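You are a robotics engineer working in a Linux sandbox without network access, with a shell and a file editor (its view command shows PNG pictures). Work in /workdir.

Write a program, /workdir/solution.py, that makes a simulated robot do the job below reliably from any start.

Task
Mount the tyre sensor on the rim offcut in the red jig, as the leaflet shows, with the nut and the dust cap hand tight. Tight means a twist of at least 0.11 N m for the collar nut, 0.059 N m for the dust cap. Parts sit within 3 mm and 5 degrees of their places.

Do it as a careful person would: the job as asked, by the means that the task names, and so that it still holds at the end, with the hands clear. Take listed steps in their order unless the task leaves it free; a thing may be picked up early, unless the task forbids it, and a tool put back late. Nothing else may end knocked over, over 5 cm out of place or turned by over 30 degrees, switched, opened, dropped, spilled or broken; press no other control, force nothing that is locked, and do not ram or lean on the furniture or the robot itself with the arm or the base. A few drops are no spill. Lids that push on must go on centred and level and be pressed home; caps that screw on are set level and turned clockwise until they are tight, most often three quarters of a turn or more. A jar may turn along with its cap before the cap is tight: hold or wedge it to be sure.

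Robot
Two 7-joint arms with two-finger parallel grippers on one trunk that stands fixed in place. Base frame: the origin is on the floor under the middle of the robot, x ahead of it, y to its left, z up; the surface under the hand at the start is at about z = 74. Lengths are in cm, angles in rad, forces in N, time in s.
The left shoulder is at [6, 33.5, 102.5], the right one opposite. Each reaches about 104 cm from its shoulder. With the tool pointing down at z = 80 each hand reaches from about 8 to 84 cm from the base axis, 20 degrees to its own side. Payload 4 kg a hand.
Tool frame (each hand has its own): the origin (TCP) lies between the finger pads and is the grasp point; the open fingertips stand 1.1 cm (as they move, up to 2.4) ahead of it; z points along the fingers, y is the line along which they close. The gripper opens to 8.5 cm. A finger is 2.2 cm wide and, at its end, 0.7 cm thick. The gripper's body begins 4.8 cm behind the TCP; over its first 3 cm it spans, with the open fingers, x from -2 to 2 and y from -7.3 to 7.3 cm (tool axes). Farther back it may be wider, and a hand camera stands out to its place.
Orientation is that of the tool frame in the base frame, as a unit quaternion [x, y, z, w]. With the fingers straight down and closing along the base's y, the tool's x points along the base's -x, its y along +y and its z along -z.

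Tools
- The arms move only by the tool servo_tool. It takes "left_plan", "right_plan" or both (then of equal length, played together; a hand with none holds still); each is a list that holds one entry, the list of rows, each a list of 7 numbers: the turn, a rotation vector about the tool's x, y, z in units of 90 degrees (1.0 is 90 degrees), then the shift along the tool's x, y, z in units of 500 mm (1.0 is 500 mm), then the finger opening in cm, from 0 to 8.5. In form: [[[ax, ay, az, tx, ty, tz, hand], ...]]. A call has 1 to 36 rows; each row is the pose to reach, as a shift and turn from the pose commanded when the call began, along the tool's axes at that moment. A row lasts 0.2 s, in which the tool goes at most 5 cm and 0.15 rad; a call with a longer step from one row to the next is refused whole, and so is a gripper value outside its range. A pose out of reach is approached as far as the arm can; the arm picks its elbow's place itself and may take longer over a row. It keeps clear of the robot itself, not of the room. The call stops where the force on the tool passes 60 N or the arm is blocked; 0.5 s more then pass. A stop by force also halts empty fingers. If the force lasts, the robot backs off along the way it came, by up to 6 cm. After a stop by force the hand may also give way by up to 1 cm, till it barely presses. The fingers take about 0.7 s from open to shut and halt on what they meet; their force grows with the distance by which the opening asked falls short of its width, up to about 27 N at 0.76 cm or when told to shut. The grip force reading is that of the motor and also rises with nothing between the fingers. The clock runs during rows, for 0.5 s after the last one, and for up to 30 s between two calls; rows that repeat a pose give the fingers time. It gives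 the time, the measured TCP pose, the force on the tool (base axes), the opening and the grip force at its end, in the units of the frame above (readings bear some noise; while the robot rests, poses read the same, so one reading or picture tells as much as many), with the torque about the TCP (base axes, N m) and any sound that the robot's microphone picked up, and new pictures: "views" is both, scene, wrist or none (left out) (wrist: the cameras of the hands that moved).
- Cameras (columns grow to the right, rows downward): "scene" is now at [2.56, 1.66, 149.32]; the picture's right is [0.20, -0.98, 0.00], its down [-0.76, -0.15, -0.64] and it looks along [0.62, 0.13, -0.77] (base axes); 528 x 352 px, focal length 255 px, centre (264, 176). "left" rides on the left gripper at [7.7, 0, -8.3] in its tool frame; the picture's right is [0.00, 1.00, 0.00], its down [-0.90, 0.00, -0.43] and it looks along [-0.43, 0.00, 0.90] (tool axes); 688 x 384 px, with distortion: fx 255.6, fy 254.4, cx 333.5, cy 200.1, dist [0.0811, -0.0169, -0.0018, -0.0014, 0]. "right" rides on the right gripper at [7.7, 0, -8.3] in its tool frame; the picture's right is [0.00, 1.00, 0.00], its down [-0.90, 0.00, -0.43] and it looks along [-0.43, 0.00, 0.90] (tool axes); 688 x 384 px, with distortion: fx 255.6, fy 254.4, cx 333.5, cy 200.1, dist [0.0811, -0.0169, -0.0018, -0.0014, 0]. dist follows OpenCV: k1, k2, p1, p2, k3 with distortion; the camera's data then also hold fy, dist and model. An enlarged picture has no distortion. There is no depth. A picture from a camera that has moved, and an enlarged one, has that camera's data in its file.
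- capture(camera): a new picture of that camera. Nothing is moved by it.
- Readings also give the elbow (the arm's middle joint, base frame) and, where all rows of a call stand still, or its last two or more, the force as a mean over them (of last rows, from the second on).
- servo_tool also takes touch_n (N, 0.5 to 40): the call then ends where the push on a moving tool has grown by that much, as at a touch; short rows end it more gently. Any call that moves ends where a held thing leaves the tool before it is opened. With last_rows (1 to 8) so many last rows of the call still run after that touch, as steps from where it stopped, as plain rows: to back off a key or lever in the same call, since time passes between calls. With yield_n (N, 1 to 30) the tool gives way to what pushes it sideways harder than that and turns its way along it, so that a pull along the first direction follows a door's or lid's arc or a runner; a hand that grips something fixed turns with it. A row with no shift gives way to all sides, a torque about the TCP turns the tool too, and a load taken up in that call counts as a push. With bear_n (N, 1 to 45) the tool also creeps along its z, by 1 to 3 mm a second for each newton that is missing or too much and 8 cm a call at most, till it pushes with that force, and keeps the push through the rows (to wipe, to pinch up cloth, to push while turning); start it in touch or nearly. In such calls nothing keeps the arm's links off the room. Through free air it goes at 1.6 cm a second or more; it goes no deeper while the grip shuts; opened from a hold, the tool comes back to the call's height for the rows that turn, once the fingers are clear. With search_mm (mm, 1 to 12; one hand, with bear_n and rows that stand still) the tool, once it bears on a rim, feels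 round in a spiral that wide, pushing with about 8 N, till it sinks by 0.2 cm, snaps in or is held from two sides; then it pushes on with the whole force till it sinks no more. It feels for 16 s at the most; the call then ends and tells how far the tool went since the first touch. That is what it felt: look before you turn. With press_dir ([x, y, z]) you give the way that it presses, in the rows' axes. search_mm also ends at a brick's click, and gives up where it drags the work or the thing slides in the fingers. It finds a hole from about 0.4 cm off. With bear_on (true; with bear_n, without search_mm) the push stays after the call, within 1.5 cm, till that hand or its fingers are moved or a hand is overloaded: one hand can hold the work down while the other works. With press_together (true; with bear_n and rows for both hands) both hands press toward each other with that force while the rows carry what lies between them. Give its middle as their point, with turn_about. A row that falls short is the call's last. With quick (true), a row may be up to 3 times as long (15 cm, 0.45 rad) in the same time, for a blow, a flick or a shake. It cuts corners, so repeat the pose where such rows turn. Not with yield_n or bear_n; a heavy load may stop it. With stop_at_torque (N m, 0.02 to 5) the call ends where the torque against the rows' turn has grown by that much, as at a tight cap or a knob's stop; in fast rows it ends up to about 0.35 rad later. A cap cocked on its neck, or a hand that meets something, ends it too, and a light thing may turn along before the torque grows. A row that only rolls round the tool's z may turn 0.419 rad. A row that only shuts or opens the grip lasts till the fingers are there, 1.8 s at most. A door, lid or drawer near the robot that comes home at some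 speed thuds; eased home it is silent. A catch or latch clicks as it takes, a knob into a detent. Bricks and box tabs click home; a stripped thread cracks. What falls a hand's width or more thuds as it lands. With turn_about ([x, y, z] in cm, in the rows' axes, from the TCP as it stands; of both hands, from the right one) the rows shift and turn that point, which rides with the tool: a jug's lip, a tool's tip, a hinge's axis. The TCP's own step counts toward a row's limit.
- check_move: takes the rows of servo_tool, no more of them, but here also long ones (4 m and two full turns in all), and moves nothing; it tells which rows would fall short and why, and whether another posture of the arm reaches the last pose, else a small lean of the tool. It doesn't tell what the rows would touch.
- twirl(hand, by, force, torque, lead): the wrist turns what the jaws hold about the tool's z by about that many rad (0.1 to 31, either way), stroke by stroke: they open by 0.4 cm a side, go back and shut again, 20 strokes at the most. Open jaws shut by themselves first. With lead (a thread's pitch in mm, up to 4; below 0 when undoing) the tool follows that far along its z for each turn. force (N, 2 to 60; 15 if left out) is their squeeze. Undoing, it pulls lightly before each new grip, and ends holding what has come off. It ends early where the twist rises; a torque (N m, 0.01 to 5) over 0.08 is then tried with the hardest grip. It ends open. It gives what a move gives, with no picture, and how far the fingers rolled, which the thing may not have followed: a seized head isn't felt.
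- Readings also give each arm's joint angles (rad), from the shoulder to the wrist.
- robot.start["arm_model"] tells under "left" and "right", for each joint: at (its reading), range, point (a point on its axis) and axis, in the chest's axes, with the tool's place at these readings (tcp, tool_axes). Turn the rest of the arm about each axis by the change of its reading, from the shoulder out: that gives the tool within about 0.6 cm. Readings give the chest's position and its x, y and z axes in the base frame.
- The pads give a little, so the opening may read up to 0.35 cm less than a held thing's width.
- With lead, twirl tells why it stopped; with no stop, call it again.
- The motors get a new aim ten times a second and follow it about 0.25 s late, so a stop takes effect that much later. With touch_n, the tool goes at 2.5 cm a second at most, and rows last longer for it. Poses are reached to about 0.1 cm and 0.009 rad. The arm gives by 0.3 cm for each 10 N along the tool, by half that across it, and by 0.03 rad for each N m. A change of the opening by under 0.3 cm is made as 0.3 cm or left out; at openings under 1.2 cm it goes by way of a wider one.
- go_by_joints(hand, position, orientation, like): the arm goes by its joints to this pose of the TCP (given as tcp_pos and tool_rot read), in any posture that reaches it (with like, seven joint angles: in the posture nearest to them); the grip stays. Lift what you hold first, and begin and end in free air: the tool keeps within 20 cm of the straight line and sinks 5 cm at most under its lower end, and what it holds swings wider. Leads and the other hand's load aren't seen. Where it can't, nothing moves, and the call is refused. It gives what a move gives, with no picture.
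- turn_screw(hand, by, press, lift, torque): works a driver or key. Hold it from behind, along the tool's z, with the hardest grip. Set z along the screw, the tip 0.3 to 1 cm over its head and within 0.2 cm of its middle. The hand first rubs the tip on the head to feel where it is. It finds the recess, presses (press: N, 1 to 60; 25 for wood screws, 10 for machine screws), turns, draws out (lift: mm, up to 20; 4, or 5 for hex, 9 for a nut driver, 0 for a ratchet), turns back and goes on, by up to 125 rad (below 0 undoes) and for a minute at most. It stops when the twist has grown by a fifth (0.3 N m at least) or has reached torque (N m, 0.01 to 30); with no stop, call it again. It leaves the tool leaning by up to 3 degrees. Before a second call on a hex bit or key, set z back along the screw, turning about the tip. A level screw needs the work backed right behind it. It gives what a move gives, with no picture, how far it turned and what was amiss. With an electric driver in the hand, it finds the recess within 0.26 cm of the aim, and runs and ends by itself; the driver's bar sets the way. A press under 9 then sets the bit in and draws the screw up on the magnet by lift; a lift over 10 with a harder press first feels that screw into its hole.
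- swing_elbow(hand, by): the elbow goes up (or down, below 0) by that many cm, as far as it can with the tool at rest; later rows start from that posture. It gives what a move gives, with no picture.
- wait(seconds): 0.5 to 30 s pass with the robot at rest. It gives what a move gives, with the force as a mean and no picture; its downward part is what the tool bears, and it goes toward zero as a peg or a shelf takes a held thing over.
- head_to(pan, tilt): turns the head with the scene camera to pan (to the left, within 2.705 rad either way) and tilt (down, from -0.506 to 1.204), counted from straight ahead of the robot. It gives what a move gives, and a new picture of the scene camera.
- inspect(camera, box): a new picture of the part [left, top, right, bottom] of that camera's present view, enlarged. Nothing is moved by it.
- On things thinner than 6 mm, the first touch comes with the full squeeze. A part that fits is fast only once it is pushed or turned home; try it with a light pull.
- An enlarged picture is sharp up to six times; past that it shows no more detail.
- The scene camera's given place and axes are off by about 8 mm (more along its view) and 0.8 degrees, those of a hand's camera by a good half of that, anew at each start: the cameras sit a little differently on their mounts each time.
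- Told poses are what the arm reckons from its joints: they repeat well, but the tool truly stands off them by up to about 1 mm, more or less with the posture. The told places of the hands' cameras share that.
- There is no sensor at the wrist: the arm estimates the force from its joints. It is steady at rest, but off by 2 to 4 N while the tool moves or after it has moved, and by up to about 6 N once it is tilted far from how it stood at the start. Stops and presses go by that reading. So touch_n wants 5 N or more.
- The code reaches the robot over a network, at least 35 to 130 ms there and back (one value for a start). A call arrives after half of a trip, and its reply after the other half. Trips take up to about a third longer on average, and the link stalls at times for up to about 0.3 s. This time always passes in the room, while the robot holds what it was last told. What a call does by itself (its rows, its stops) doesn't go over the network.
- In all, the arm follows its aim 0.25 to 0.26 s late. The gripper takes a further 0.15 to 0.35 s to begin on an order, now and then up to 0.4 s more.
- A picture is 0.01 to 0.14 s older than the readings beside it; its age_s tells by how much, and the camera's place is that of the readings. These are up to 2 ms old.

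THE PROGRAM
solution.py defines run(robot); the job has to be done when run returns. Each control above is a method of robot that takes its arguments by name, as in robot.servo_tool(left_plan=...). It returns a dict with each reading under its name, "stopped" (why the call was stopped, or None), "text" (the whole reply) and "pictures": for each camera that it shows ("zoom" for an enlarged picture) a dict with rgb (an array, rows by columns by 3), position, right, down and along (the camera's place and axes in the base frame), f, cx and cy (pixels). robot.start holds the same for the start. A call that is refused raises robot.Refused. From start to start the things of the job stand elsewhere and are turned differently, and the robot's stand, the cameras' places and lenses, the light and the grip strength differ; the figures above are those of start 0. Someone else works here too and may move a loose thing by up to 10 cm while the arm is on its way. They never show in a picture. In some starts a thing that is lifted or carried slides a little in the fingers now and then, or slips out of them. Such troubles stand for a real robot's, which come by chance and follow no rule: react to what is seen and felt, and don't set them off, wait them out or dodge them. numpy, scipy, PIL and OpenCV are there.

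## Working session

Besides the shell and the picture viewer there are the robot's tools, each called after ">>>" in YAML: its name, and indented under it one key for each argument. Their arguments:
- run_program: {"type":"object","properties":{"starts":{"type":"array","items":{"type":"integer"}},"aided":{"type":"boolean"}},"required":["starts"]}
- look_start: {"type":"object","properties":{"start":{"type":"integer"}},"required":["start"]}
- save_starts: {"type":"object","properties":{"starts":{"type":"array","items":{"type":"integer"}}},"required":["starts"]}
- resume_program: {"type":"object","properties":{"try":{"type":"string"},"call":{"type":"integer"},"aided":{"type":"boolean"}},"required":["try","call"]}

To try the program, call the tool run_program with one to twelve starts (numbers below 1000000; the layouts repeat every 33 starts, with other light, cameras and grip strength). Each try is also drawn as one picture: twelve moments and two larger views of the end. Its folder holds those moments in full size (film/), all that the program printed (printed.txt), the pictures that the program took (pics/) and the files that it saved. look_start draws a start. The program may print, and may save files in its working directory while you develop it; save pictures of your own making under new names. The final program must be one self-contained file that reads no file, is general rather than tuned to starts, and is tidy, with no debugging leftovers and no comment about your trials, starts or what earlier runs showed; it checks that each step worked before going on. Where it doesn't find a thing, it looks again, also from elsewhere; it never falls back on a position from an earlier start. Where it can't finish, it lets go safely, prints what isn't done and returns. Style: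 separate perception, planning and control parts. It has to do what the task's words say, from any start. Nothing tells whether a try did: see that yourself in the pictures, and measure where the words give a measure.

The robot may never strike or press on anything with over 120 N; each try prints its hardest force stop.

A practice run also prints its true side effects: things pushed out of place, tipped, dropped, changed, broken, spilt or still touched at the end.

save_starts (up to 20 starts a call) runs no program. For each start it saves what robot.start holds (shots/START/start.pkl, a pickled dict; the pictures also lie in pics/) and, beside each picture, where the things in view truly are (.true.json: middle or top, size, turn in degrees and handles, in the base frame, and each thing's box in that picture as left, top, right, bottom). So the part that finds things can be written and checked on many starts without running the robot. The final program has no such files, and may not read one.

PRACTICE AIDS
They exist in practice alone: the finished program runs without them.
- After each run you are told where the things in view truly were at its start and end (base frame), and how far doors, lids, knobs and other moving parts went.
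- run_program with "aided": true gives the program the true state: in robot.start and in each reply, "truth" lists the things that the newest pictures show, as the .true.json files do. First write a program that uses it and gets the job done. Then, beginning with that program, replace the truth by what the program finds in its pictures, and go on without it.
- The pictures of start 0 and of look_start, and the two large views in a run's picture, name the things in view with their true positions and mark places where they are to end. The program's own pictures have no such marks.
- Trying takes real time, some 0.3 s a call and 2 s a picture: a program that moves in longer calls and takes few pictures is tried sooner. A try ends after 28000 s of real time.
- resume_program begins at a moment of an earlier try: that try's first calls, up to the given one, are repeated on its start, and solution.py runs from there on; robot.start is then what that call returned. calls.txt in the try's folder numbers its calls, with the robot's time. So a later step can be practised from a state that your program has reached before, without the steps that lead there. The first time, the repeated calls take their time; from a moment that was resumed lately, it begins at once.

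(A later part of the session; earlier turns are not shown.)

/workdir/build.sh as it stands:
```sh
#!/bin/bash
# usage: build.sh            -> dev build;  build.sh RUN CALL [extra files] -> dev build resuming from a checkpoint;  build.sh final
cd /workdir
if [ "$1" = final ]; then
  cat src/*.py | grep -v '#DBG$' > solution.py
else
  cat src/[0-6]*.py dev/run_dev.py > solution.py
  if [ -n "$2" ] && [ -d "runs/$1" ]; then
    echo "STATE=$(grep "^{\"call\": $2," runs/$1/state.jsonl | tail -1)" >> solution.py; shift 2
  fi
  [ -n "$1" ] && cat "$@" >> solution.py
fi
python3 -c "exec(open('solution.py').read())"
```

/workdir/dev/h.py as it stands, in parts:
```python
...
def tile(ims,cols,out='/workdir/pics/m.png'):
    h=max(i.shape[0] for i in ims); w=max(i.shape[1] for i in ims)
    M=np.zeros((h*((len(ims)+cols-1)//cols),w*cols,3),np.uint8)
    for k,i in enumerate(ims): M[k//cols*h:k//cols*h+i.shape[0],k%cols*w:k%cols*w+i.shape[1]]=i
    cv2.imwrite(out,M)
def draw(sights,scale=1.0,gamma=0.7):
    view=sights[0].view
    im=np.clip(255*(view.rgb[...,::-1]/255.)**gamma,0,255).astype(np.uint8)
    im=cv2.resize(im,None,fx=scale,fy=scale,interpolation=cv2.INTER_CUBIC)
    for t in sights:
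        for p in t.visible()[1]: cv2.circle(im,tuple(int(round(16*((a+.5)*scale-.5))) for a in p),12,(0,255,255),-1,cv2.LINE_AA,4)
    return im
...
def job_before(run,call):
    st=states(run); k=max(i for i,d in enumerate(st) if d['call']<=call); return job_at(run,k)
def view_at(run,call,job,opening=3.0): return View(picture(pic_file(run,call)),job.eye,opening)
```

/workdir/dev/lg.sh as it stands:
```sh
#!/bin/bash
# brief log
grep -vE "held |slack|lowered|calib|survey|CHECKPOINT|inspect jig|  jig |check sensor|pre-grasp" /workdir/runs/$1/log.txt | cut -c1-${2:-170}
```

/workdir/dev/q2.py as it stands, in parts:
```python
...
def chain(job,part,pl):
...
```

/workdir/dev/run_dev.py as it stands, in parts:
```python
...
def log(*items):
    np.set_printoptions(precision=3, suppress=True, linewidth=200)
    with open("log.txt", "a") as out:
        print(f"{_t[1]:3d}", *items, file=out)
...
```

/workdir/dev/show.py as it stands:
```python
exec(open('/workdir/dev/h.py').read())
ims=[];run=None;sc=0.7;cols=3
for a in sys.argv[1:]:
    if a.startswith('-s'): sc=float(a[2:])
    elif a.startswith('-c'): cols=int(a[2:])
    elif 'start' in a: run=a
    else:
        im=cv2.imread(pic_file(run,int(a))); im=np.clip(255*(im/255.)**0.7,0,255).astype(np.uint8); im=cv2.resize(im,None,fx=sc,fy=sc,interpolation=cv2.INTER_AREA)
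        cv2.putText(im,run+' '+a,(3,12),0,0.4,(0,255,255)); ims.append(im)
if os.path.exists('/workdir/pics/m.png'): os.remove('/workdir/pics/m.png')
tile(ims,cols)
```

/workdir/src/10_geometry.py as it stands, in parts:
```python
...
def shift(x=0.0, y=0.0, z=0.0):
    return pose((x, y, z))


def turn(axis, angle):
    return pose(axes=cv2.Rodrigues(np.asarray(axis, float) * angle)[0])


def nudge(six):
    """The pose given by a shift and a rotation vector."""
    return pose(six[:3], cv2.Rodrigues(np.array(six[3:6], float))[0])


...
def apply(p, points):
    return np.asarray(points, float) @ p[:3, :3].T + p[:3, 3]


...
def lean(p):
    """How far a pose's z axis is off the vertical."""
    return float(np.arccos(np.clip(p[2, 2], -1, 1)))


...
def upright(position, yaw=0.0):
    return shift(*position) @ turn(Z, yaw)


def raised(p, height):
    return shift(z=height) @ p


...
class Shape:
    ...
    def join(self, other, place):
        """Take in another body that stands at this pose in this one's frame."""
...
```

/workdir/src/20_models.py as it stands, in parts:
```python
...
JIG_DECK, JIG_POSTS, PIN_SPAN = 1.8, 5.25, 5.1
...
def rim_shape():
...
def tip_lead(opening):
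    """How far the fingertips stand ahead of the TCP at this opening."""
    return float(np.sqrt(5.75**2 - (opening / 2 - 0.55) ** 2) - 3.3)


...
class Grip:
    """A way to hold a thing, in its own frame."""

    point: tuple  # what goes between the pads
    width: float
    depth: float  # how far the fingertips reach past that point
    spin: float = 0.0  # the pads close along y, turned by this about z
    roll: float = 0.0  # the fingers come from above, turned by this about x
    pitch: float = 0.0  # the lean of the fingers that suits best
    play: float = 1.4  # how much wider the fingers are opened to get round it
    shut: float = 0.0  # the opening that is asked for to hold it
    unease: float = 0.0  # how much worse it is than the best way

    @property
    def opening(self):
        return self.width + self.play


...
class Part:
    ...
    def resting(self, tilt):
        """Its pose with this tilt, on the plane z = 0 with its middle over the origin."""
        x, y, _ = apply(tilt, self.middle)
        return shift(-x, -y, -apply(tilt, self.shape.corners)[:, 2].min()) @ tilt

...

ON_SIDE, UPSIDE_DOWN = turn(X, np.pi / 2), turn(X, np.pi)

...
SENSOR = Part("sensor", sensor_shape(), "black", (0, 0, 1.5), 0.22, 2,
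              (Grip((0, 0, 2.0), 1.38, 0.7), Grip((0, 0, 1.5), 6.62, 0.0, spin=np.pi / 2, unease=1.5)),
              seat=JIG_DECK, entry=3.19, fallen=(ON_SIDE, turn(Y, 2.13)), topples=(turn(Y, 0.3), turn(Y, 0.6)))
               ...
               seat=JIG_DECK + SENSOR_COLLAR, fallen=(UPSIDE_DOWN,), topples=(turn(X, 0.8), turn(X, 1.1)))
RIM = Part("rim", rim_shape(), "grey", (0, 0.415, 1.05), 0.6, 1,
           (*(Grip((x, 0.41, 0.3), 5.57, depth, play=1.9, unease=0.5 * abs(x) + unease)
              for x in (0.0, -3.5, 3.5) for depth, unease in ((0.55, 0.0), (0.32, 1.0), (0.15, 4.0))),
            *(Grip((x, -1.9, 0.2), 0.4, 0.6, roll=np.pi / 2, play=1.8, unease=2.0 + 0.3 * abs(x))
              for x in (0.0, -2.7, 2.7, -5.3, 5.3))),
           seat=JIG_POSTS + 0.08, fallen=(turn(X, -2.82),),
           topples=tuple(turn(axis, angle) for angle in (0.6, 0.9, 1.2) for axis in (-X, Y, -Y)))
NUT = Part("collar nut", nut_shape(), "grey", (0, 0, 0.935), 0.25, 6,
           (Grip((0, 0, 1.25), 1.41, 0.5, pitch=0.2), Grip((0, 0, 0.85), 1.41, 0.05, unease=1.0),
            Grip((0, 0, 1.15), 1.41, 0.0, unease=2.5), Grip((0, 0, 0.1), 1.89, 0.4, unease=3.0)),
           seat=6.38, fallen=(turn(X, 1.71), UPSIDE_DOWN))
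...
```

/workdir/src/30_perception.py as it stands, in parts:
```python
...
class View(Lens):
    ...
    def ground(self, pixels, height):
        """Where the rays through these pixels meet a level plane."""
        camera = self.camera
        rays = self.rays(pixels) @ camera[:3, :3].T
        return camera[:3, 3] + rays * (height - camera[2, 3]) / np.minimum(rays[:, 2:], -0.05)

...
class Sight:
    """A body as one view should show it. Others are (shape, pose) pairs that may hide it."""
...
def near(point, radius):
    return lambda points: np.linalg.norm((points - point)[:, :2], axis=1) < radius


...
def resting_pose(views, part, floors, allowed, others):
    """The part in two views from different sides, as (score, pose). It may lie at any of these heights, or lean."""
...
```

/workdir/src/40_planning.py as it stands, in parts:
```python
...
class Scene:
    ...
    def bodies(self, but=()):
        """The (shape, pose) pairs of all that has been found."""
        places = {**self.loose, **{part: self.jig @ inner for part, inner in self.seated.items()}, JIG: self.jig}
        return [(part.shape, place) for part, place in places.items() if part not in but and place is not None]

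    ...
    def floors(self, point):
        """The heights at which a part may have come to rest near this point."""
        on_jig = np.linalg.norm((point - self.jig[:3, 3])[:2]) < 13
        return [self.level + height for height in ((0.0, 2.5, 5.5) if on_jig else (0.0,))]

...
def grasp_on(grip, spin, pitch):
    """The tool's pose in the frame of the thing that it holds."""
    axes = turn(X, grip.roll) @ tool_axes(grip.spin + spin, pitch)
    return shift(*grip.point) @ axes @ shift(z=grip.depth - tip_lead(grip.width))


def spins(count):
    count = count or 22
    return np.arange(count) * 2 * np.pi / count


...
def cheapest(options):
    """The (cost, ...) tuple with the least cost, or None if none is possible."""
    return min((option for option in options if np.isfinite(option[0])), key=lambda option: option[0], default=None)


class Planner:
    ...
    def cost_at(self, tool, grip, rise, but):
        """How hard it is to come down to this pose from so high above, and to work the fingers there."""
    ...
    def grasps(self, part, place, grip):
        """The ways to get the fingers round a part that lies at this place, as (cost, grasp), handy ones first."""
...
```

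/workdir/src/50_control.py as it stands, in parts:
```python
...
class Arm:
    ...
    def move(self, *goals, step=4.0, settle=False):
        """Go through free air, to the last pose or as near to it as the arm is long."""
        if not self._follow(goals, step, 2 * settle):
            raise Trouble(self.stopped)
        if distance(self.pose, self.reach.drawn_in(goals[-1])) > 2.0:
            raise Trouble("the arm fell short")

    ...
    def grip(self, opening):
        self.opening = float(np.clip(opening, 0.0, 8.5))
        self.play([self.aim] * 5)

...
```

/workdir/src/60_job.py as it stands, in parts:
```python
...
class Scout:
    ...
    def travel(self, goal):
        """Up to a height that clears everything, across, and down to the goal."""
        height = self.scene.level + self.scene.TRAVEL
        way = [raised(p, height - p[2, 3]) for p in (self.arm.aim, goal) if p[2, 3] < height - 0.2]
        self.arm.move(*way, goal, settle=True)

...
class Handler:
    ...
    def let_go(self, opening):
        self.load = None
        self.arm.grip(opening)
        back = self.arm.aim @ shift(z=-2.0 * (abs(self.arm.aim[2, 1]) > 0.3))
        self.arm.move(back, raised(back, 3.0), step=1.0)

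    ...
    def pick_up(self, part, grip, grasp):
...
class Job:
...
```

```bash
cd /workdir && dev/lg.sh 050_start113 200 | awk '$1>=138' | head -30; awk '$1>=130 {printf "%s ", $1}' runs/050_start113/pics.txt; python3 dev/show.py 050_start113 79 106 108 -s0.8 -c3; dev/lg.sh 050_start105 200 | grep -E "taking|gripped|parking|placing"; dev/lg.sh 050_start114 200 | grep -E "taking|gripped|parking|placing"
```

```text
138 parking rim [54.641 15.793 75.189  0.     0.    -1.047] [54.34  17.107 77.141 -0.601 -0.355  2.092]
139 TROUBLE Dropped('a part slipped out of the fingers') 2.52 [71.89 31.65 89.75]
146   flat rim [(26, 0.47, array([74.169, 31.993,  1.292, -1.661, -2.431,  0.389]))]
146   leaning rim [(159, 0.64, array([74.229, 32.012,  1.221,  0.32 , -0.152, -1.197])), (94, 0.57, array([74.249, 32.029,  1.485,  0.253, -0.173, -1.19 ]))]
146 taking rim 1 [74.229 32.012 76.41   0.32  -0.152 -1.197] [74.032 31.823 78.411  0.166 -0.289  5.075]
151   gripped 1.13 [ 0.019  0.861 -1.185 -0.034 -0.002 -0.011] [-4.5  0.6 15.6]
151 TROUBLE Trouble('the fingers did not close on the rim') 1.13 [74.41 32.05 79.81]
152    !! left hand out of reach, approached as far as the arm can: row 1 (row 1: the arm can't take that pose from this posture; short by 0.0 cm and 0.07 rad)
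158   flat rim [(328, 0.84, array([74.467, 31.859,  0.822, -0.263,  0.178, -1.19 ]))]
158   leaning rim [(342, 0.83, array([74.422, 31.843,  0.736, -0.309,  0.205, -1.186])), (328, 0.84, array([74.467, 31.859,  0.822, -0.263,  0.178, -1.19 ]))]
158 TROUBLE Trouble('there is no way to take the rim') 2.09 [70.61 25.91 89.22]
164   flat rim [(365, 0.86, array([74.455, 31.863,  0.748, -0.204,  0.134, -1.192]))]
164   leaning rim [(366, 0.87, array([74.455, 31.863,  0.751, -0.203,  0.133, -1.192])), (365, 0.86, array([74.455, 31.863,  0.748, -0.204,  0.134, -1.192]))]
164 TROUBLE Trouble('there is no way to take the rim') 3.07 [71.43 26.08 89.28]
170   flat rim [(366, 0.86, array([74.457, 31.854,  0.745, -0.216,  0.14 , -1.191]))]
170   leaning rim [(366, 0.86, array([74.457, 31.854,  0.745, -0.216,  0.14 , -1.191])), (366, 0.86, array([74.457, 31.854,  0.745, -0.216,  0.141, -1.191]))]
170 TROUBLE Trouble('there is no way to take the rim') 4.09 [71.31 26.04 89.27]
176   flat rim [(361, 0.85, array([74.467, 31.866,  0.732, -0.204,  0.133, -1.192]))]
176   leaning rim [(361, 0.85, array([74.467, 31.866,  0.739, -0.204,  0.132, -1.193])), (361, 0.85, array([74.467, 31.866,  0.737, -0.204,  0.132, -1.193]))]
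176 TROUBLE Trouble('there is no way to take the rim') 5.08 [71.38 26.04 89.28]
178 STEP fit the rim there is no way to take the rim
130 132 135 144 146 149 156 158 162 164 168 170 174 176  26 taking sensor 0 [60.061 29.056 75.14   0.     0.     1.568] [60.061 29.056 78.888  0.    -0.     1.568]
 30   gripped 1.44 [-0.031  0.062  0.054 -0.    -0.006 -0.002] [0.9 0.5 2.2]
 31 placing sensor 0.23 [60.561 11.656 80.634  0.005 -0.003  1.055]
 52 taking grommet 0 [68.066 -6.938 76.008  0.     0.     0.   ] [67.662 -6.472 78.121 -0.227 -0.196  2.285]
 56   gripped 1.84 [ 0.038  0.037  0.06  -0.001 -0.004 -0.   ] [ 0.7 -0.4  1.1]
 57 placing grommet 1.11 [60.804 12.127 82.207 -0.257  0.148  1.052]
 78 taking rim 0 [70.504 31.054 76.02  -0.    -0.    -1.575] [70.914 31.052 77.768  0.    -0.     1.566]
 83   gripped 5.6 [-0.011 -0.01  -0.025 -0.001 -0.004  0.002] [ 0.9 -1.   0.8]
 84 placing rim 0.27 [60.242 11.849 82.243 -0.004  0.001  4.191]
119 taking collar nut 0 [59.554 -4.072 75.14   0.     0.     0.044] [59.346 -3.746 78.299 -0.169 -0.108  2.138]
123   gripped 1.4 [0.027 0.011 0.007 0.003 0.001 0.006] [ 1.3 -0.9  1. ]
124 placing collar nut 0.8 [60.264 11.835 84.678 -0.105 -0.171  2.571]
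173 taking dust cap 0 [48.07 -7.37 75.14  0.    0.    0.  ] [47.94  -7.219 78.029 -0.076 -0.065  2.285]
177   gripped 1.28 [ 0.008 -0.114  0.06  -0.002 -0.002 -0.002] [ 1.1 -1.5  0.9]
178 placing dust cap 0.87 [60.413 11.805 86.201 -0.061 -0.076  2.481]
 26 taking sensor 0 [59.944 28.991 75.133  0.     0.     1.564] [59.944 28.991 78.881  0.    -0.     1.564]
 31   gripped 1.44 [-0.021  0.034  0.064  0.003 -0.    -0.   ] [0.2 0.2 1.9]
 32 placing sensor 0.06 [60.323 13.386 80.618  0.001 -0.003  1.789]
 53 taking grommet 0 [67.943 -6.995 75.937  0.     0.     0.   ] [67.54  -6.529 78.05  -0.227 -0.196  2.285]
 57   gripped 1.82 [-0.036  0.013  0.04  -0.004 -0.    -0.002] [-1.1 -1.9  2.4]
 58 placing grommet 0.94 [60.176 14.024 82.198 -0.294 -0.061  1.79 ]
 79 taking rim 0 [70.407 31.006 75.98  -0.    -0.    -1.575] [70.817 31.005 77.727  0.    -0.     1.567]
 84   gripped 5.6 [-0.003 -0.006 -0.02   0.004  0.001 -0.   ] [-0.5  0.1  1.1]
 85 placing rim 0.06 [60.703 13.485 82.231 -0.    -0.004  1.788]
112 taking collar nut 0 [ 62.936 -14.002  75.563   0.      0.      0.02 ] [ 62.736 -13.671  78.722  -0.171  -0.103   2.114]
116   gripped 1.41 [-0.016  0.009  0.03   0.     0.001  0.003] [-1.  -0.2  1.7]
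117 placing collar nut 0.79 [60.055 13.627 84.639 -0.127 -0.156  2.451]
179 taking dust cap 0 [50.059 20.389 75.133 -0.    -0.    -2.799] [49.885 20.487 78.022 -0.049 -0.087  2.627]
183   gripped 1.28 [-0.025 -0.004  0.01   0.002  0.001 -0.002] [ 0.  -1.   1.3]
184 placing dust cap 0.87 [60.167 13.43  86.24  -0.047 -0.089  2.643]
```

View /workdir/pics/m.png

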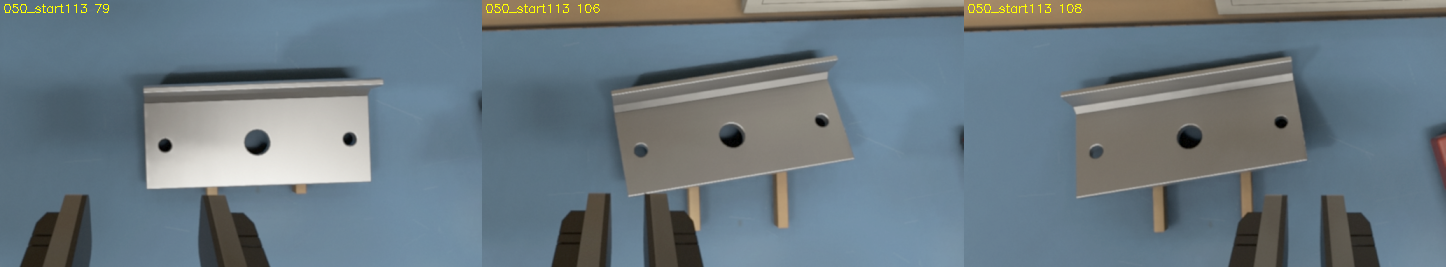

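```bash
cd /workdir && python3 - <<'E'
import glob,re
from collections import defaultdict
for f in sorted(sum([glob.glob(f'runs/{b}_start*/log.txt') for b in ('042','044','047','048','050')],[])):
    L=open(f).read().splitlines(); part=None; ev=[]; t0=0
    for i,l in enumerate(L):
        m=re.search(r'taking (.*?) (\d+) \[',l)
        if m: part=m.group(1); t0=int(l.split()[0]); ev.append('|'+part[:3]+m.group(2))
        if 'Dropped' in l: ev.append(f"DROP+{int(l.split()[0])-t0}@{l.split('[')[-1].split()[-1][:-1]}")
        if '    held' in l and i+1<len(L) and '    held' in L[i+1]:
            a=[float(x) for x in re.findall(r'-?\d+\.\d*',l)]; b=[float(x) for x in re.findall(r'-?\d+\.\d*',L[i+1])]
            if b[1]>a[1]+0.04 and (abs(b[2])>0.2 or abs(b[4])>0.2 or abs(b[6])>0.08): ev.append(f"slid({b[2]:.1f},{b[4]:.1f},r{b[6]:.2f},s{b[0]:.1f})")
        if 'sagged' in l: ev.append('SAG'+str([float(x) for x in re.findall(r'-?\d+\.\d*',l)][3]))
    s=' '.join(ev)
    if 'DROP' in s or 'slid' in s or 'SAG' in s: print(f.split('/')[1],s[:260])
E
```

```text
042_start33 |sen0 |gro0 |rim0 |col0 |dus0 slid(-0.1,-0.1,r-0.29,s0.7)
044_start38 |sen0 |gro0 |rim0 DROP+6@80.15 |rim0 |col0 |dus0
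044_start49 |sen0 |gro0 |rim0 |col0 |dus0 slid(-0.1,0.0,r-0.21,s0.7)
044_start52 |sen0 slid(0.4,0.4,r-0.23,s0.5) |sen0 |gro0 |rim0 DROP+7@89.85 |rim0 |col0 slid(-0.2,-0.0,r-0.03,s0.8) |col0 |dus0 |dus0
044_start53 |sen0 slid(0.2,0.2,r0.01,s0.7) |gro0 |rim0 DROP+7@89.73 |rim0 |col0 |dus0
044_start66 |sen0 |gro0 |rim0 |col0 DROP+6@89.72 |col1 |col1 |col0 |col0 |col1 |col1 |col1 |col1 |col1 |col0 |col0
047_start69 |sen0 slid(0.5,0.4,r-0.03,s0.5) SAG0.743 |gro0 |rim0 DROP+10@89.76 |rim1 |col0 |dus0
047_start70 |sen0 |gro0 slid(0.1,-0.1,r0.29,s0.8) |rim0 |col0 |dus0
047_start73 |sen0 slid(0.0,0.3,r-0.00,s0.7) |gro0 |rim0 DROP+6@80.22 |rim0 |col0 |dus0 |dus0
047_start76 |sen0 slid(-0.1,-0.2,r0.02,s0.8) |gro0 |rim0 DROP+7@89.67 |rim8 DROP+7@89.65 |rim2 |col0 |dus0
047_start78 |sen0 slid(0.0,0.3,r-0.02,s0.6) |gro0 |rim0 |col0 |dus0
048_start100 |sen0 slid(-0.8,-0.5,r-0.18,s0.3) SAG1.666 slid(1.1,0.9,r-0.12,s0.3) SAG1.737 |sen0 slid(-0.0,0.3,r-0.00,s0.8) |gro0 |rim0 |col0 |dus0 slid(-0.3,-0.1,r0.09,s0.7)
048_start102 |sen0 slid(0.4,0.5,r-0.01,s0.5) SAG1.349 |gro0 |rim0 DROP+7@89.62 |rim0 DROP+5@80.27 |rim1 |col0 |dus0
048_start81 |sen0 |gro0 |rim0 |col0 DROP+6@89.66 |col1 |col0 |dus0
048_start84 |sen0 |gro0 |rim0 DROP+7@89.69 |rim0 |col0 |dus0
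048_start85 |sen0 slid(1.1,0.9,r-0.10,s0.4) SAG1.715 slid(1.0,0.9,r-0.20,s0.3) SAG1.644 |sen0 |gro0 |rim0 DROP+15@84.94 |rim0 |rim1 DROP+10@86.83
050_start104 |sen0 |gro0 |rim0 slid(-0.0,0.2,r-0.00,s0.8) |col0 |dus0 slid(-0.1,0.0,r-0.14,s0.7)
050_start106 |sen0 |gro0 |rim0 |col0 slid(-0.1,-0.5,r0.06,s0.8) |dus0
050_start109 |sen0 |gro0 slid(-0.1,-0.1,r0.25,s0.6) |rim0 |col0 |dus0
050_start111 |sen0 slid(-0.4,-0.1,r0.00,s0.7) |gro0 |rim0 |col0 DROP+6@89.79 |col1 |col0 |dus0
050_start113 |sen0 slid(-0.3,-0.2,r0.03,s0.7) |gro0 |rim0 DROP+7@89.72 |rim0 DROP+7@89.12 |rim2 DROP+7@89.75 |rim1
050_start114 |sen0 slid(0.1,0.3,r-0.01,s0.7) |gro0 |rim0 |col0 |dus0
```

```bash
cd /workdir && cat > dev/q16.py <<'E'
exec(open('/workdir/dev/h.py').read())
job=job_before('050_start111',100); sc=job.scene; sc.loose={}; sc.clutter=np.zeros((0,3)); sc.jig=upright((58,-15,sc.level)); sc.seated={}
print(job.arm.reach.shoulder,job.arm.reach.span,job.arm.reach.hand,sc.board.min_bound,sc.board.max_bound)
for name,tilt,lift in (('flat',np.eye(4),0),('rails',np.eye(4),0.85),('lipdown',turn(X,-0.27),0),('lipup',turn(X,0.25),0),('upside',turn(X,-2.82),0)):
    print(name)
    for x in (66,70,73,76,79):
        row=[]
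        for yaw in np.arange(12)*np.pi/6:
            pl=upright((x,25,sc.level+lift),yaw)@RIM.resting(tilt)
            ok=[i for i,g in enumerate(RIM.grips) if next(job.planner.grasps(RIM,pl,g),None) is not None]
            row.append(f'{ok[0]:2d}' if ok else ' -')
        print(x,' '.join(row))
E
OMP_NUM_THREADS=1 timeout 570 python3 -u dev/q16.py
```

```text
[  6.01  33.55 102.47] 73.12237942704155 30.950006462035887 [ 51.72 -40.59] [84.48 38.58]
flat
66  1  1  1  1  1  1  1  1  1  1  1  1
70  1  1  1  1  1  1  1  1  1  1  1  1
73  1  1  1  1  1  1  1  1  1  1  1  1
76  1  1  1  1  1  1  1  1  1  1  1  1
79  1  1  1  -  1  1  1  1  1  -  1  1
rails
66  0  0  0  0  0  0  0  0  0  0  0  0
70  0  0  0  0  0  0  0  0  0  0  0  0
73  0  0  0  0  0  0  0  0  0  0  0  0
76  0  0  0  0  0  0  0  0  0  0  0  0
79  0  0  0  -  0  0  0  0  0  -  0  0
lipdown
66  -  -  -  -  -  -  -  -  -  -  -  -
70  -  -  -  -  -  -  -  -  -  -  -  -
73  -  -  -  -  -  -  -  -  -  -  -  -
76  -  -  -  -  -  -  -  -  -  -  -  -
79  -  -  -  -  -  -  -  -  -  -  -  -
lipup
66  2  2  2  2  2  2  2  2  2  2  2  2
70  2  2  2  2  2  2  2  2  2  2  2  2
73  2  2  5  -  2  2  2  2  2  2  2  2
76  2  2  -  -  8  2  2  2  2  2  2  2
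79  2  5  -  -  -  2  2  2  2  2  2  2
upside
66  0  0  0  0  0  0  0  0  0  0  0  0
70  0  0  0  0  0  0  0  0  0  0  0  0
73  0  0  0  -  0  0  0  0  0  0  0  0
76  0  0  0  -  0  0  0  0  0  0  0  0
79  0  0  -  -  0  0  0  0  0  0  0  0
```

```bash
cd /workdir && python3 - <<'E'
p='src/20_models.py'; s=open(p).read()
old=s[s.index('RIM = Part("rim"'):s.index("           seat=JIG_POSTS + 0.08")]
new='''RIM = Part("rim", rim_shape(), "grey", (0, 0.415, 1.05), 0.6, 1, tuple(rim_grips()),
'''
s=s.replace(old,new)
s=s.replace('''ON_SIDE, UPSIDE_DOWN =''','''def rim_grips():
    """Across its long edges, square or askew and as deep as there is room for, or else by the faces of its plate."""
    for roll, z, width, depths in ((0.0, 0.3, 5.57, {0.95: 0.0, 0.55: 1.0, 0.32: 2.0, 0.15: 5.0}),
                                   (0.3, 0.98, 5.9, {1.0: 3.0, 0.5: 4.0, 0.2: 6.0}),
                                   (-0.3, 0.53, 5.25, {1.7: 4.0, 1.2: 6.0})):
        for x, (depth, unease) in itertools.product((0.0, -3.5, 3.5), depths.items()):
            yield Grip((x, 0.41, z), width, depth, roll=roll, play=1.9, unease=unease + 0.5 * abs(x))
    for x in (0.0, -2.7, 2.7, -5.3, 5.3):
        yield Grip((x, -1.9, 0.2), 0.4, 0.6, roll=np.pi / 2, play=1.8, unease=3.0 + 0.3 * abs(x))


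ON_SIDE, UPSIDE_DOWN =''')
open(p,'w').write(s)
E
sed -i "s/for x in (66,70,73,76,79)/for x in (70,76,79,82)/; s/('lipup',turn(X,0.25),0)/('lipup',turn(X,0.25),0),('lipup2',turn(X,0.5),0),('lipdown2',turn(X,-0.55),0)/" dev/q16.py; time OMP_NUM_THREADS=1 timeout 570 python3 -u dev/q16.py
```

```text
[  6.01  33.55 102.47] 73.12237942704155 30.950006462035887 [ 51.72 -40.59] [84.48 38.58]
flat
70  2  2  2  2  2  2  2  2  2  2  2  2
76  2  2  2  2  2  2  2  2  2  2  2  2
79  2  2  2  -  2  2  2  2  2  -  2  2
82  3  2  7  - 10  3  3  2 11  -  6  3
rails
70  0  0  0  0  0  0  0  0  0  0  0  0
76  0  0  0  0  0  0  0  0  0  0  0  0
79  0  0  0  -  0  0  0  0  0 13  0  0
82  0  0  1  -  1  0  0  0  1 13  1  0
lipdown
70 12 12 12 12 12 12 12 12 12 12 12 12
76 12 12 12 12 12 12 12 12 12 12 12 12
79 12 12 12  - 12 12 12 12 12 12 12 12
82 12 12 13  - 13 12 12 12 12  - 12 12
lipup
70  3  3  3  3  3  3  3  3  3  3  3  3
76  3  3 22 22 11  3  3  3  3  3  3  3
79  3  7 22 22 22  3  3  3  3  3  3  3
82  7  -  -  -  - 11 11  3  3  3  3  3
lipup2
70 22 22 22 22 22 22 22 22 22 22 22 22
76 22 22 24  - 22 22 22 22 22 22 22 22
79 22 22 24  - 26 22 22 22 22 22 22 22
82 24 24  -  - 26 26 26 22 22  - 22 22
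lipdown2
70 12 12 12 12 12 12 12 12 12 12 12 12
76 12 12 12 12 12 12 12 12 12 27 12 12
79 12 12 12 12 12 12 12 12 12 27 12 12
82 12 12 12 12 12 12 12 12 27 27 14 12
upside
70  0  0  0  0  0  0  0  0  0  0  0  0
76  0  0  0 21  0  0  0  0  0  0  0  0
79  0  0 21  -  0  0  0  0  0  0  0  0
82  0  0 22  -  8  0  0  0  0  0  0  0
real	4m4.201s
user	4m4.102s
sys	0m0.052s
```

```bash
cd /workdir && cat > dev/q17.py <<'E'
exec(open('/workdir/dev/h.py').read())
import re
for f in sorted(glob.glob('/workdir/runs/*/log.txt')):
    for l in open(f):
        m=re.search(r'taking (rim|collar nut|sensor) (\d+) \[(.*?)\]',l)
        if m:
            x=np.array(m.group(3).split(),float)
            if len(x)==6:
                p=nudge(x)
                if lean(p)>(2.0 if m.group(1)=='rim' else 1.2): print(f.split('/')[-2],l.split()[0],m.group(1),m.group(2),'up in part frame',p[2,:3], 'z',round(x[2],1))
for part in (RIM,NUT,SENSOR):
    for t in part.fallen:
        z=apply(part.resting(t),part.shape.corners)[:,2]; print(part.name,'model up',t[2,:3],'low corners',np.unique(part.shape.corners[z<0.1].round(2),axis=0)[:6].tolist())
E
OMP_NUM_THREADS=1 timeout 570 python3 -u dev/q17.py | cut -c1-220 | tail -60
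```

```text
038_start3 48 sensor 1 up in part frame [ 0.31  0.9  -0.31] z 77.7
038_start3 67 sensor 1 up in part frame [0.01 1.   0.02] z 75.8
038_start9 43 sensor 1 up in part frame [ 0.01  1.   -0.  ] z 75.8
038_start9 62 sensor 1 up in part frame [ 0.04 -1.    0.06] z 75.7
038_start9 73 sensor 1 up in part frame [-0.05  1.    0.07] z 75.7
038_start9 84 sensor 1 up in part frame [-0.02  1.   -0.01] z 75.8
038_start9 116 sensor 1 up in part frame [0.24 0.97 0.04] z 75.3
040_start20 156 collar nut 2 up in part frame [-0.  0. -1.] z 82.8
040_start20 174 collar nut 1 up in part frame [-0.    1.   -0.07] z 76.1
040_start3 96 rim 10 up in part frame [ 0.   -0.55 -0.83] z 81.8
040_start3 175 collar nut 1 up in part frame [ 0.    0.98 -0.18] z 81.9
040_start3 197 collar nut 1 up in part frame [ 0.    0.98 -0.19] z 81.9
040_start3 208 collar nut 1 up in part frame [ 0.    0.98 -0.19] z 81.9
040_start3 219 collar nut 2 up in part frame [ 0.    0.98 -0.19] z 81.9
040_start3 237 collar nut 1 up in part frame [-0.    0.98 -0.18] z 76.2
040_start9 107 rim 0 up in part frame [ 0.01 -0.47 -0.88] z 81.7
040_start9 118 rim 0 up in part frame [ 0.   -0.47 -0.88] z 81.7
043_start46 52 sensor 0 up in part frame [-0.83 -0.   -0.55] z 79.3
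044_start66 149 collar nut 1 up in part frame [-0.    0.99 -0.12] z 76.2
044_start66 157 collar nut 1 up in part frame [ 0.    0.99 -0.11] z 76.2
044_start66 165 collar nut 0 up in part frame [-0.    0.99 -0.11] z 76.2
044_start66 173 collar nut 0 up in part frame [ 0.    0.99 -0.11] z 76.2
044_start66 181 collar nut 1 up in part frame [-0.    0.99 -0.12] z 76.2
044_start66 189 collar nut 1 up in part frame [ 0.    0.99 -0.12] z 76.2
044_start66 197 collar nut 1 up in part frame [-0.    1.   -0.07] z 76.2
044_start66 206 collar nut 1 up in part frame [-0.    0.99 -0.12] z 76.2
044_start66 214 collar nut 1 up in part frame [ 0.    0.99 -0.11] z 76.2
044_start66 222 collar nut 0 up in part frame [ 0.    0.99 -0.11] z 76.2
044_start66 230 collar nut 0 up in part frame [-0.    0.99 -0.11] z 76.2
045_start66 133 collar nut 1 up in part frame [ 0.31  0.94 -0.12] z 76.2
045_start66 157 collar nut 1 up in part frame [-0.    0.99 -0.15] z 76.2
045_start66 204 collar nut 1 up in part frame [-0.    0.99 -0.17] z 76.2
048_start81 149 collar nut 1 up in part frame [ 0.    0.99 -0.15] z 76.1
050_start111 136 collar nut 1 up in part frame [ 0.    0.99 -0.14] z 76.1
rim model up [ 0.   -0.32 -0.95] low corners [[-6.19, 3.0, 2.1], [-6.19, 3.2, 1.95], [6.19, 3.0, 2.1], [6.19, 3.2, 1.95]]
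collar nut model up [ 0.    0.99 -0.14] low corners [[-0.41, -0.7, 1.87], [-0.36, -0.87, 0.0], [-0.36, -0.87, 0.17], [-0.0, -0.94, 0.0], [-0.0, -0.94, 0.17], [0.36, -0.87, 0.0]]
collar nut model up [ 0.  0. -1.] low corners [[-0.81, 0.0, 1.87], [-0.41, -0.7, 1.87], [-0.41, 0.7, 1.87], [0.41, -0.7, 1.87], [0.41, 0.7, 1.87], [0.81, 0.0, 1.87]]
sensor model up [0. 1. 0.] low corners [[-3.31, -0.69, 0.69], [-3.31, -0.69, 2.26], [-3.26, -0.69, 0.43], [-3.26, -0.69, 2.52], [-3.11, -0.69, 0.2], [-3.11, -0.69, 2.75]]
sensor model up [-0.85  0.   -0.53] low corners [[0.28, -0.11, 7.2], [0.28, 0.11, 7.2], [0.3, 0.0, 7.2], [0.35, -0.14, 7.1], [0.35, 0.14, 7.1], [0.38, 0.0, 7.1]]
```

```bash
cd /workdir && cat > dev/q18.py <<'E'
exec(open('/workdir/dev/h.py').read())
ims=[]
for run,calls in (('038_start9',(229,231)),('038_start3',(185,187))):
    part=RIM; job=job_before(run,calls[0]); vs=[view_at(run,c,job,8.0) for c in calls]; sc=job.scene
    mid=np.mean([v.ground([v.size/2],sc.level+1.5)[0] for v in vs],axis=0)
    s,pl=resting_pose(vs,part,sc.floors(mid),near(mid,2.4),sc.bodies(but=(part,)))
    print(run,round(s,2),pl[2,:3],pl[:3,3]-(0,0,sc.level))
    ims+=[draw([Sight(v,part.shape,pl,(v.hand,))],0.7) for v in vs]
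os.remove('/workdir/pics/m.png'); tile(ims,2)
E
OMP_NUM_THREADS=1 timeout 570 python3 -u dev/q18.py | cut -c1-220; grep -l "2\.82" -r src old* dev 2>/dev/null; ls
```

```text
  flat rim [(80, 0.57, array([64.19, 10.99,  4.65, -2.28, -1.35,  0.38]))]
  leaning rim [(241, 0.75, array([63.43, 11.39,  4.46, -0.66,  1.12, -1.83])), (240, 0.75, array([63.43, 11.39,  4.47, -0.66,  1.12, -1.83]))]
038_start9 0.75 [ 0.   -0.89  0.46] [63.43 11.39  4.46]
  flat rim [(0, 0.0, array([  0.  ,   0.  , -75.14,   0.  ,   0.  ,   0.  ]))]
  leaning rim [(252, 0.76, array([66.76,  4.23,  5.08, -0.92,  1.07, -1.46])), (251, 0.76, array([66.76,  4.23,  5.08, -0.92,  1.07, -1.46]))]
038_start3 0.76 [-0.   -0.95  0.3 ] [66.76  4.23  5.08]
src/20_models.py
dev/q16.py
build.sh
dev
mont.py
pics
runs
shots
solution.py
src
src_v1
start0
summ.py
```

View /workdir/pics/m.png

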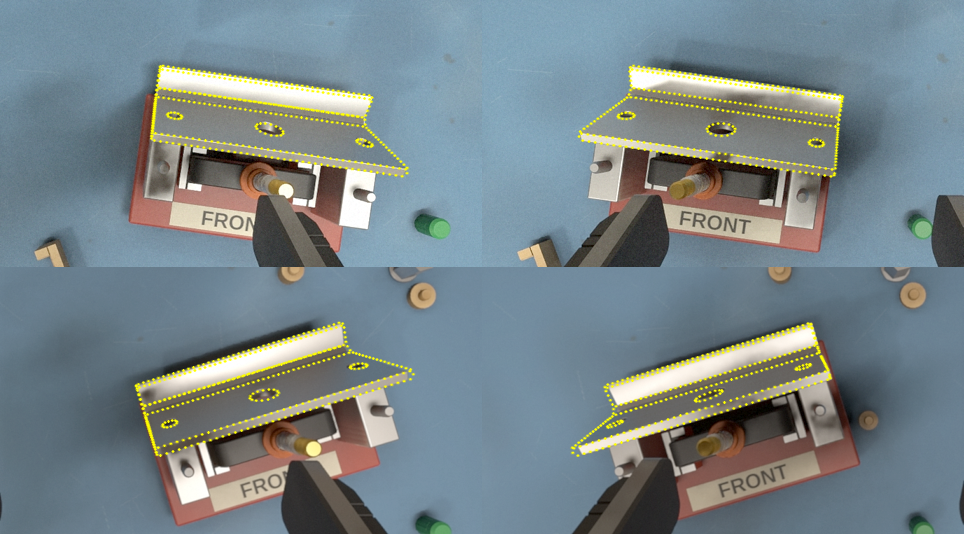

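```bash
cd /workdir && sed -i 's/turn(X, -2.82)/turn(X, 2.83)/' src/20_models.py && cat > dev/q19.py <<'E'
exec(open('/workdir/dev/q2.py').read().split("if __name__")[0])
job=job_before('050_start111',100); sc=job.scene; sc.loose={}
t=RIM.fallen[0]; z=apply(RIM.resting(t),RIM.shape.corners)[:,2]; print(np.unique(RIM.shape.corners[z<0.05].round(2),axis=0).tolist())
for x,y in ((60,25),(74,28)):
  for yaw in np.arange(4)*np.pi/2+0.2:
    pl=upright((x,y,sc.level),yaw)@RIM.resting(t); sc.loose[RIM]=pl; t0=time.time()
    print(x,y,round(yaw,1),chain(job,RIM,pl),round(time.time()-t0))
E
OMP_NUM_THREADS=1 timeout 570 python3 -u dev/q19.py | cut -c1-220
```

```text
[[-6.19, -2.37, 0.4], [-6.19, 3.0, 2.1], [6.19, -2.37, 0.4], [6.19, 3.0, 2.1]]
60 25 0.2 ['g14 lean0.14', '-> 2.83 drop 0.0 lean0.14 [59.5  30.22]', 'g14 lean0.04', '-> 2.83 drop 0.0 lean0.04 [59.5  30.22]', 'g14 lean0.04', '-> 2.83 drop 0.0 lean0.04 [59.5  30.22]', 'g17 lean0.04', '-> 2.83 drop 0.
60 25 1.8 ['g14 lean0.14', '-> 2.83 drop 0.0 lean0.14 [59.14 30.38]', 'g14 lean0.04', '-> 2.83 drop 0.0 lean0.04 [59.14 30.38]', 'g14 lean0.04', '-> 2.83 drop 0.0 lean0.04 [59.14 30.38]', 'g20 lean0.04', '-> 2.83 drop 0.
60 25 3.3 ['g14 lean0.14', '-> 2.83 drop 0.0 lean0.14 [59.5  28.78]', 'g17 lean0.04', '-> 2.83 drop 0.0 lean0.04 [59.5  30.28]', 'g14 lean0.04', '-> 2.83 drop 0.0 lean0.04 [59.14 30.38]', 'g17 lean0.04', '-> 2.83 drop 0.
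60 25 4.9 ['g14 lean0.14', '-> 2.83 drop 0.0 lean0.14 [59.5  30.22]', 'g14 lean0.04', '-> 2.83 drop 0.0 lean0.04 [59.5  30.22]', 'g17 lean0.04', '-> 2.83 drop 0.0 lean0.04 [59.86 12.12]', 'g14 lean0.04', '-> 2.83 drop 0.
74 28 0.2 ['g14 lean0.04', '-> 2.83 drop 0.0 lean0.04 [59.5  30.22]', 'g20 lean0.04', '-> 2.83 drop 0.0 lean0.04 [59.5  31.72]', 'g14 lean0.04', '-> 2.83 drop 0.0 lean0.04 [59.5  30.22]', 'g14 lean0.14', '-> 2.83 drop 0.
74 28 1.8 ['g17 lean0.04', '-> 2.83 drop 0.0 lean0.04 [59.5  30.28]', 'g20 lean0.04', '-> 2.83 drop 0.0 lean0.04 [59.14 10.88]', 'g14 lean0.04', '-> 2.83 drop 0.0 lean0.04 [59.14 30.38]', 'g14 lean0.04', '-> 2.83 drop 0.
74 28 3.3 ['g14 lean0.04', '-> 2.83 drop 0.0 lean0.04 [59.14 30.38]', 'g20 lean0.04', '-> 2.83 drop 0.0 lean0.04 [59.14 10.88]', 'g20 lean0.04', '-> 2.83 drop 0.0 lean0.04 [59.14 10.88]', 'g14 lean0.04', '-> 2.83 drop 0.
```

```bash
cd /workdir && python3 - <<'E'
p='src/20_models.py'; s=open(p).read()
s=s.replace('''    unease: float = 0.0  # how much worse it is than the best way
''','''    unease: float = 0.0  # how much worse it is than the best way
    on_edges: bool = False  # it is held by long edges, so the depth is that of a leaning fingertip's leading corner
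''')
s=s.replace("roll=roll, play=1.9, unease=unease + 0.5 * abs(x))","roll=roll, play=1.9, unease=unease + 0.5 * abs(x), on_edges=True)")
open(p,'w').write(s)
p='src/40_planning.py'; s=open(p).read()
s=s.replace('''    return shift(*grip.point) @ axes @ shift(z=grip.depth - tip_lead(grip.width))''','''    depth = (grip.depth - 0.75 * abs(np.sin(pitch))) / max(abs(np.cos(pitch)), 0.4) if grip.on_edges else grip.depth
    return shift(*grip.point) @ axes @ shift(z=depth - tip_lead(grip.width))''')
open(p,'w').write(s)
E
OMP_NUM_THREADS=1 timeout 570 python3 -u dev/q19.py | cut -c1-220; cat dev/drops.py
```

```text
[[-6.19, -2.37, 0.4], [-6.19, 3.0, 2.1], [6.19, -2.37, 0.4], [6.19, 3.0, 2.1]]
60 25 0.2 ['g17 lean0.64', '-> 1.20 drop 1.5 lean1.29 [58.44 12.87]', 'g2 lean0.10', 'placed 0.6'] 8
60 25 1.8 ['g14 lean0.94', '-> 1.20 drop 0.0 lean0.99 [58.65 10.86]', 'g2 lean0.10', 'placed 0.4'] 7
60 25 3.3 ['g14 lean0.84', '-> 1.20 drop 0.0 lean1.09 [59.94 11.37]', 'g2 lean0.10', 'placed 0.6'] 8
60 25 4.9 ['g17 lean1.04', '-> 0.90 drop 0.0 lean1.18 [57.59 22.82]', 'g2 lean0.10', 'placed 0.4'] 6
74 28 0.2 ['g17 lean0.94', '-> 0.90 drop 0.0 lean1.28 [60.23 28.5 ]', 'g2 lean0.10', 'placed 0.4'] 8
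74 28 1.8 ['g14 lean1.04', '-> 1.20 drop 0.0 lean0.89 [58.65 10.86]', 'g2 lean0.10', 'placed 0.6'] 10
74 28 3.3 ['g20 lean0.94', '-> 0.90 drop 0.0 lean1.28 [59.91 28.82]', 'g2 lean0.10', 'placed 0.4'] 6
74 28 4.9 ['g14 lean0.94', '-> 1.20 drop 0.0 lean0.99 [59.91 10.52]', 'g2 lean0.10', 'placed 0.6'] 8
# practice only: lets each part fall once near the jig
_dropped=set()
_bring=Handler.bring_over
def _bring2(self,inner):
    load=self.load; part=load.part; arm=self.arm
    if part in _dropped or part.name not in DROP: return _bring(self,inner)
    _dropped.add(part)
    rng=np.random.default_rng(int(abs(self.scene.jig[0,3])*1000)+ORDER.index(part)+SEED)
    r=rng.choice([0.1,0.6,2.0,4.0]); a=rng.uniform(0,6.28); h=rng.uniform(0.7,4.5)
    t=shift(r*np.cos(a),r*np.sin(a),part.entry+h+(1.0 if not part.small else 0)-part.seat)@self.scene.jig@inner@inverse(load.held)@turn(Y,rng.normal()*0.12)
    log('DROP',part.name,r,round(a,1),round(h,1))
    self.scout.travel(raised(t,3)); arm.move(t); arm.grip(load.grip.opening+1)
    raise Dropped('practice drop')
Handler.bring_over=_bring2
```

```bash
cd /workdir && cat > dev/flip.py <<'E'
# practice only: lays the rim upside down once
_flipped=[]
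_fetch=Job.fetch
def _fetch2(self,part,place):
    if part is not RIM or _flipped: return _fetch(self,part,place)
    _flipped.append(1)
    grip=RIM.grips[0]; pl=self.planner; opts=[]
    for spin,pitch in itertools.product((0,np.pi),(-0.95,0.95)):
        grasp=grasp_on(grip,spin,pitch); c=pl.cost_at(place@grasp,grip,3.0,(RIM,))
        if not np.isfinite(c): continue
        for yaw,a,spot in itertools.product(spins(12),(-2.1,2.1),((56,22),(60,20))):
            t=upright((*spot,self.scene.level+0.3),yaw)@RIM.resting(turn(Y,a))
            if (t@grasp)[2,2]<-0.3: opts.append((c+pl.cost_at(t@grasp,grip,3.0,(RIM,SENSOR)),grasp,t))
    _,grasp,t=cheapest(opts)
    self.handler.pick_up(part,grip,grasp)
    self.scout.travel(raised(t@grasp,3)); self.arm.move(t@grasp,step=1.0)
    self.scene.loose[RIM]=t; self.handler.let_go(8.5)
    return False
Job.fetch=_fetch2
E
./build.sh 050_start113 103
```

```text
(no output)
```

>>> resume_program:
  try: "050_start113"
  call: 103

```text
start 113: the program ran to its end; ended at 895 s after 169 calls; force stops 0; side effects: none; picture: runs/051_start113/film.png
truly, at the start (base frame, cm): valve jig middle [70.2, 10.6, 78.3], turned 105.0 degrees; upright tyre sensor middle [60.0, 29.0, 78.7], turned -90.0 degrees; sealing grommet middle [68.0, -7.0, 76.3], turned -90.0 degrees; wheel rim offcut middle [70.9, 31.0, 76.9], turned -90.0 degrees; collar nut middle [63.0, -14.0, 76.4], turned -90.0 degrees; dust cap middle [49.7, 2.4, 75.9], turned 179.0 degrees; blue parts board middle [63.0, 9.0, 75.1], turned -90.0 degrees
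truly, at the end (base frame, cm): valve jig middle [70.2, 10.6, 78.3], turned 105.0 degrees; wheel rim offcut middle [69.8, 10.5, 81.4], turned 105.0 degrees; collar nut middle [70.2, 10.6, 81.8], turned -86.0 degrees; dust cap middle [70.2, 10.6, 83.9], turned -155.0 degrees; blue parts board middle [63.0, 9.0, 75.1], turned -90.0 degrees; valve mount leaflet middle [89.8, 9.0, 87.3], turned -90.0 degrees
```

```bash
cd /workdir && dev/lg.sh 051_start113 200 | head -24; grep CHECKPOINT runs/050_start110/log.txt | head -3 | tail -1; ./build.sh 050_start110 $(grep CHECKPOINT runs/050_start110/log.txt | head -3 | tail -1 | awk '{print $1}') dev/flip.py
```

```text
108   flat rim [(364, 0.86, array([72.746, 31.392,  1.002, -0.175,  0.207, -1.421]))]
108   leaning rim [(366, 0.86, array([72.747, 31.392,  0.987, -0.174,  0.2  , -1.422])), (365, 0.86, array([72.746, 31.392,  0.995, -0.175,  0.206, -1.421]))]
108 taking rim 12 [72.747 31.392 76.176 -0.174  0.2   -1.422] [73.365 31.081 78.077  0.338 -0.011  1.716]
113   gripped 5.89 [ 0.     0.03   0.021 -0.003  0.002 -0.001] [ 1.4 -1.5  3. ]
114 placing rim 0.68 [70.039 10.778 82.495 -0.369  0.195  5.034]
115 TROUBLE Dropped('a part slipped out of the fingers') 0.61 [72.65 29.74 89.78]
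121   flat rim [(328, 0.84, array([72.868, 32.083,  1.036, -0.287,  0.26 , -1.621]))]
121   leaning rim [(328, 0.84, array([72.868, 32.083,  1.036, -0.287,  0.26 , -1.621])), (326, 0.84, array([72.79 , 32.097,  1.053, -0.356,  0.352, -1.61 ]))]
121 taking rim 12 [72.868 32.083 76.225 -0.287  0.26  -1.621] [73.613 31.759 78.077  0.274  0.026  1.5  ]
126   gripped 5.89 [-0.031  0.034 -0.012  0.    -0.001  0.001] [-1.  -0.7  1.9]
127 TROUBLE Dropped('a part slipped out of the fingers') 4.81 [73.55 31.76 80.59]
134   flat rim [(360, 0.83, array([73.117, 32.03 ,  0.993, -0.262,  0.243, -1.593]))]
134   leaning rim [(360, 0.83, array([73.117, 32.03 ,  0.993, -0.262,  0.243, -1.593])), (359, 0.83, array([73.117, 32.03 ,  0.991, -0.263,  0.243, -1.593]))]
134 taking rim 13 [73.117 32.03  76.182 -0.262  0.243 -1.593] [73.83  31.565 78.552  0.283  0.01   1.534]
139   gripped 5.89 [ 0.004 -0.001 -0.006 -0.001 -0.002  0.005] [-1.   0.1  3.1]
140 placing rim 0.71 [70.145 10.98  82.995 -0.373  0.196  5.029]
142    !! heard: thud
142 TROUBLE Dropped('a part slipped out of the fingers') 0.0 [61.47 10.52 92.58]
149   flat rim [(368, 0.9, array([61.45 , 10.105,  1.106, -0.401, -0.328,  1.319]))]
149   leaning rim [(370, 0.9, array([61.454, 10.104,  1.132, -0.363, -0.285,  1.331])), (368, 0.9, array([61.45 , 10.105,  1.106, -0.401, -0.328,  1.319]))]
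150 taking rim 13 [61.454 10.104 76.321 -0.363 -0.285  1.331] [60.519 10.323 78.457 -0.032 -0.123  1.352]
155   gripped 5.89 [-0.003 -0.025  0.009 -0.001  0.001 -0.001] [-0.9 -1.   0.5]
156 parking rim [55.468 16.81  76.601 -0.209 -0.778  2.516] [54.811 15.679 78.531  0.258 -0.15   2.619]
168   flat rim [(317, 0.88, array([55.817, 17.104,  0.192,  0.02 ,  0.072,  2.618]))]
 78 CHECKPOINT
```

>>> resume_program:
  try: "050_start110"
  call: 78

```text
start 110: the program ran to its end; ended at 611 s after 121 calls; force stops 0; side effects: none; picture: runs/052_start110/film.png
truly, at the start (base frame, cm): valve jig middle [66.3, 11.1, 78.3], turned 57.0 degrees; upright tyre sensor middle [60.0, 29.0, 78.7], turned -90.0 degrees; sealing grommet middle [68.0, -7.0, 76.3], turned -90.0 degrees; wheel rim offcut middle [70.9, 31.0, 76.9], turned -90.0 degrees; collar nut middle [59.3, -12.4, 76.0], turned 61.0 degrees; dust cap middle [55.0, 22.6, 75.9], turned 16.0 degrees; blue parts board middle [63.0, 9.0, 75.1], turned -90.0 degrees
truly, at the end (base frame, cm): valve jig middle [66.3, 11.1, 78.3], turned 57.0 degrees; upright tyre sensor middle [66.3, 11.1, 80.5], turned 56.0 degrees; sealing grommet middle [66.3, 11.1, 80.5], turned 16.0 degrees; wheel rim offcut middle [66.0, 11.3, 81.4], turned 56.0 degrees; collar nut middle [66.3, 11.1, 81.8], turned 25.0 degrees; dust cap middle [66.3, 11.1, 83.9], turned 6.0 degrees; blue parts board middle [63.0, 9.0, 75.1], turned -90.0 degrees; valve mount leaflet middle [89.8, 9.0, 87.3], turned -90.0 degrees
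```

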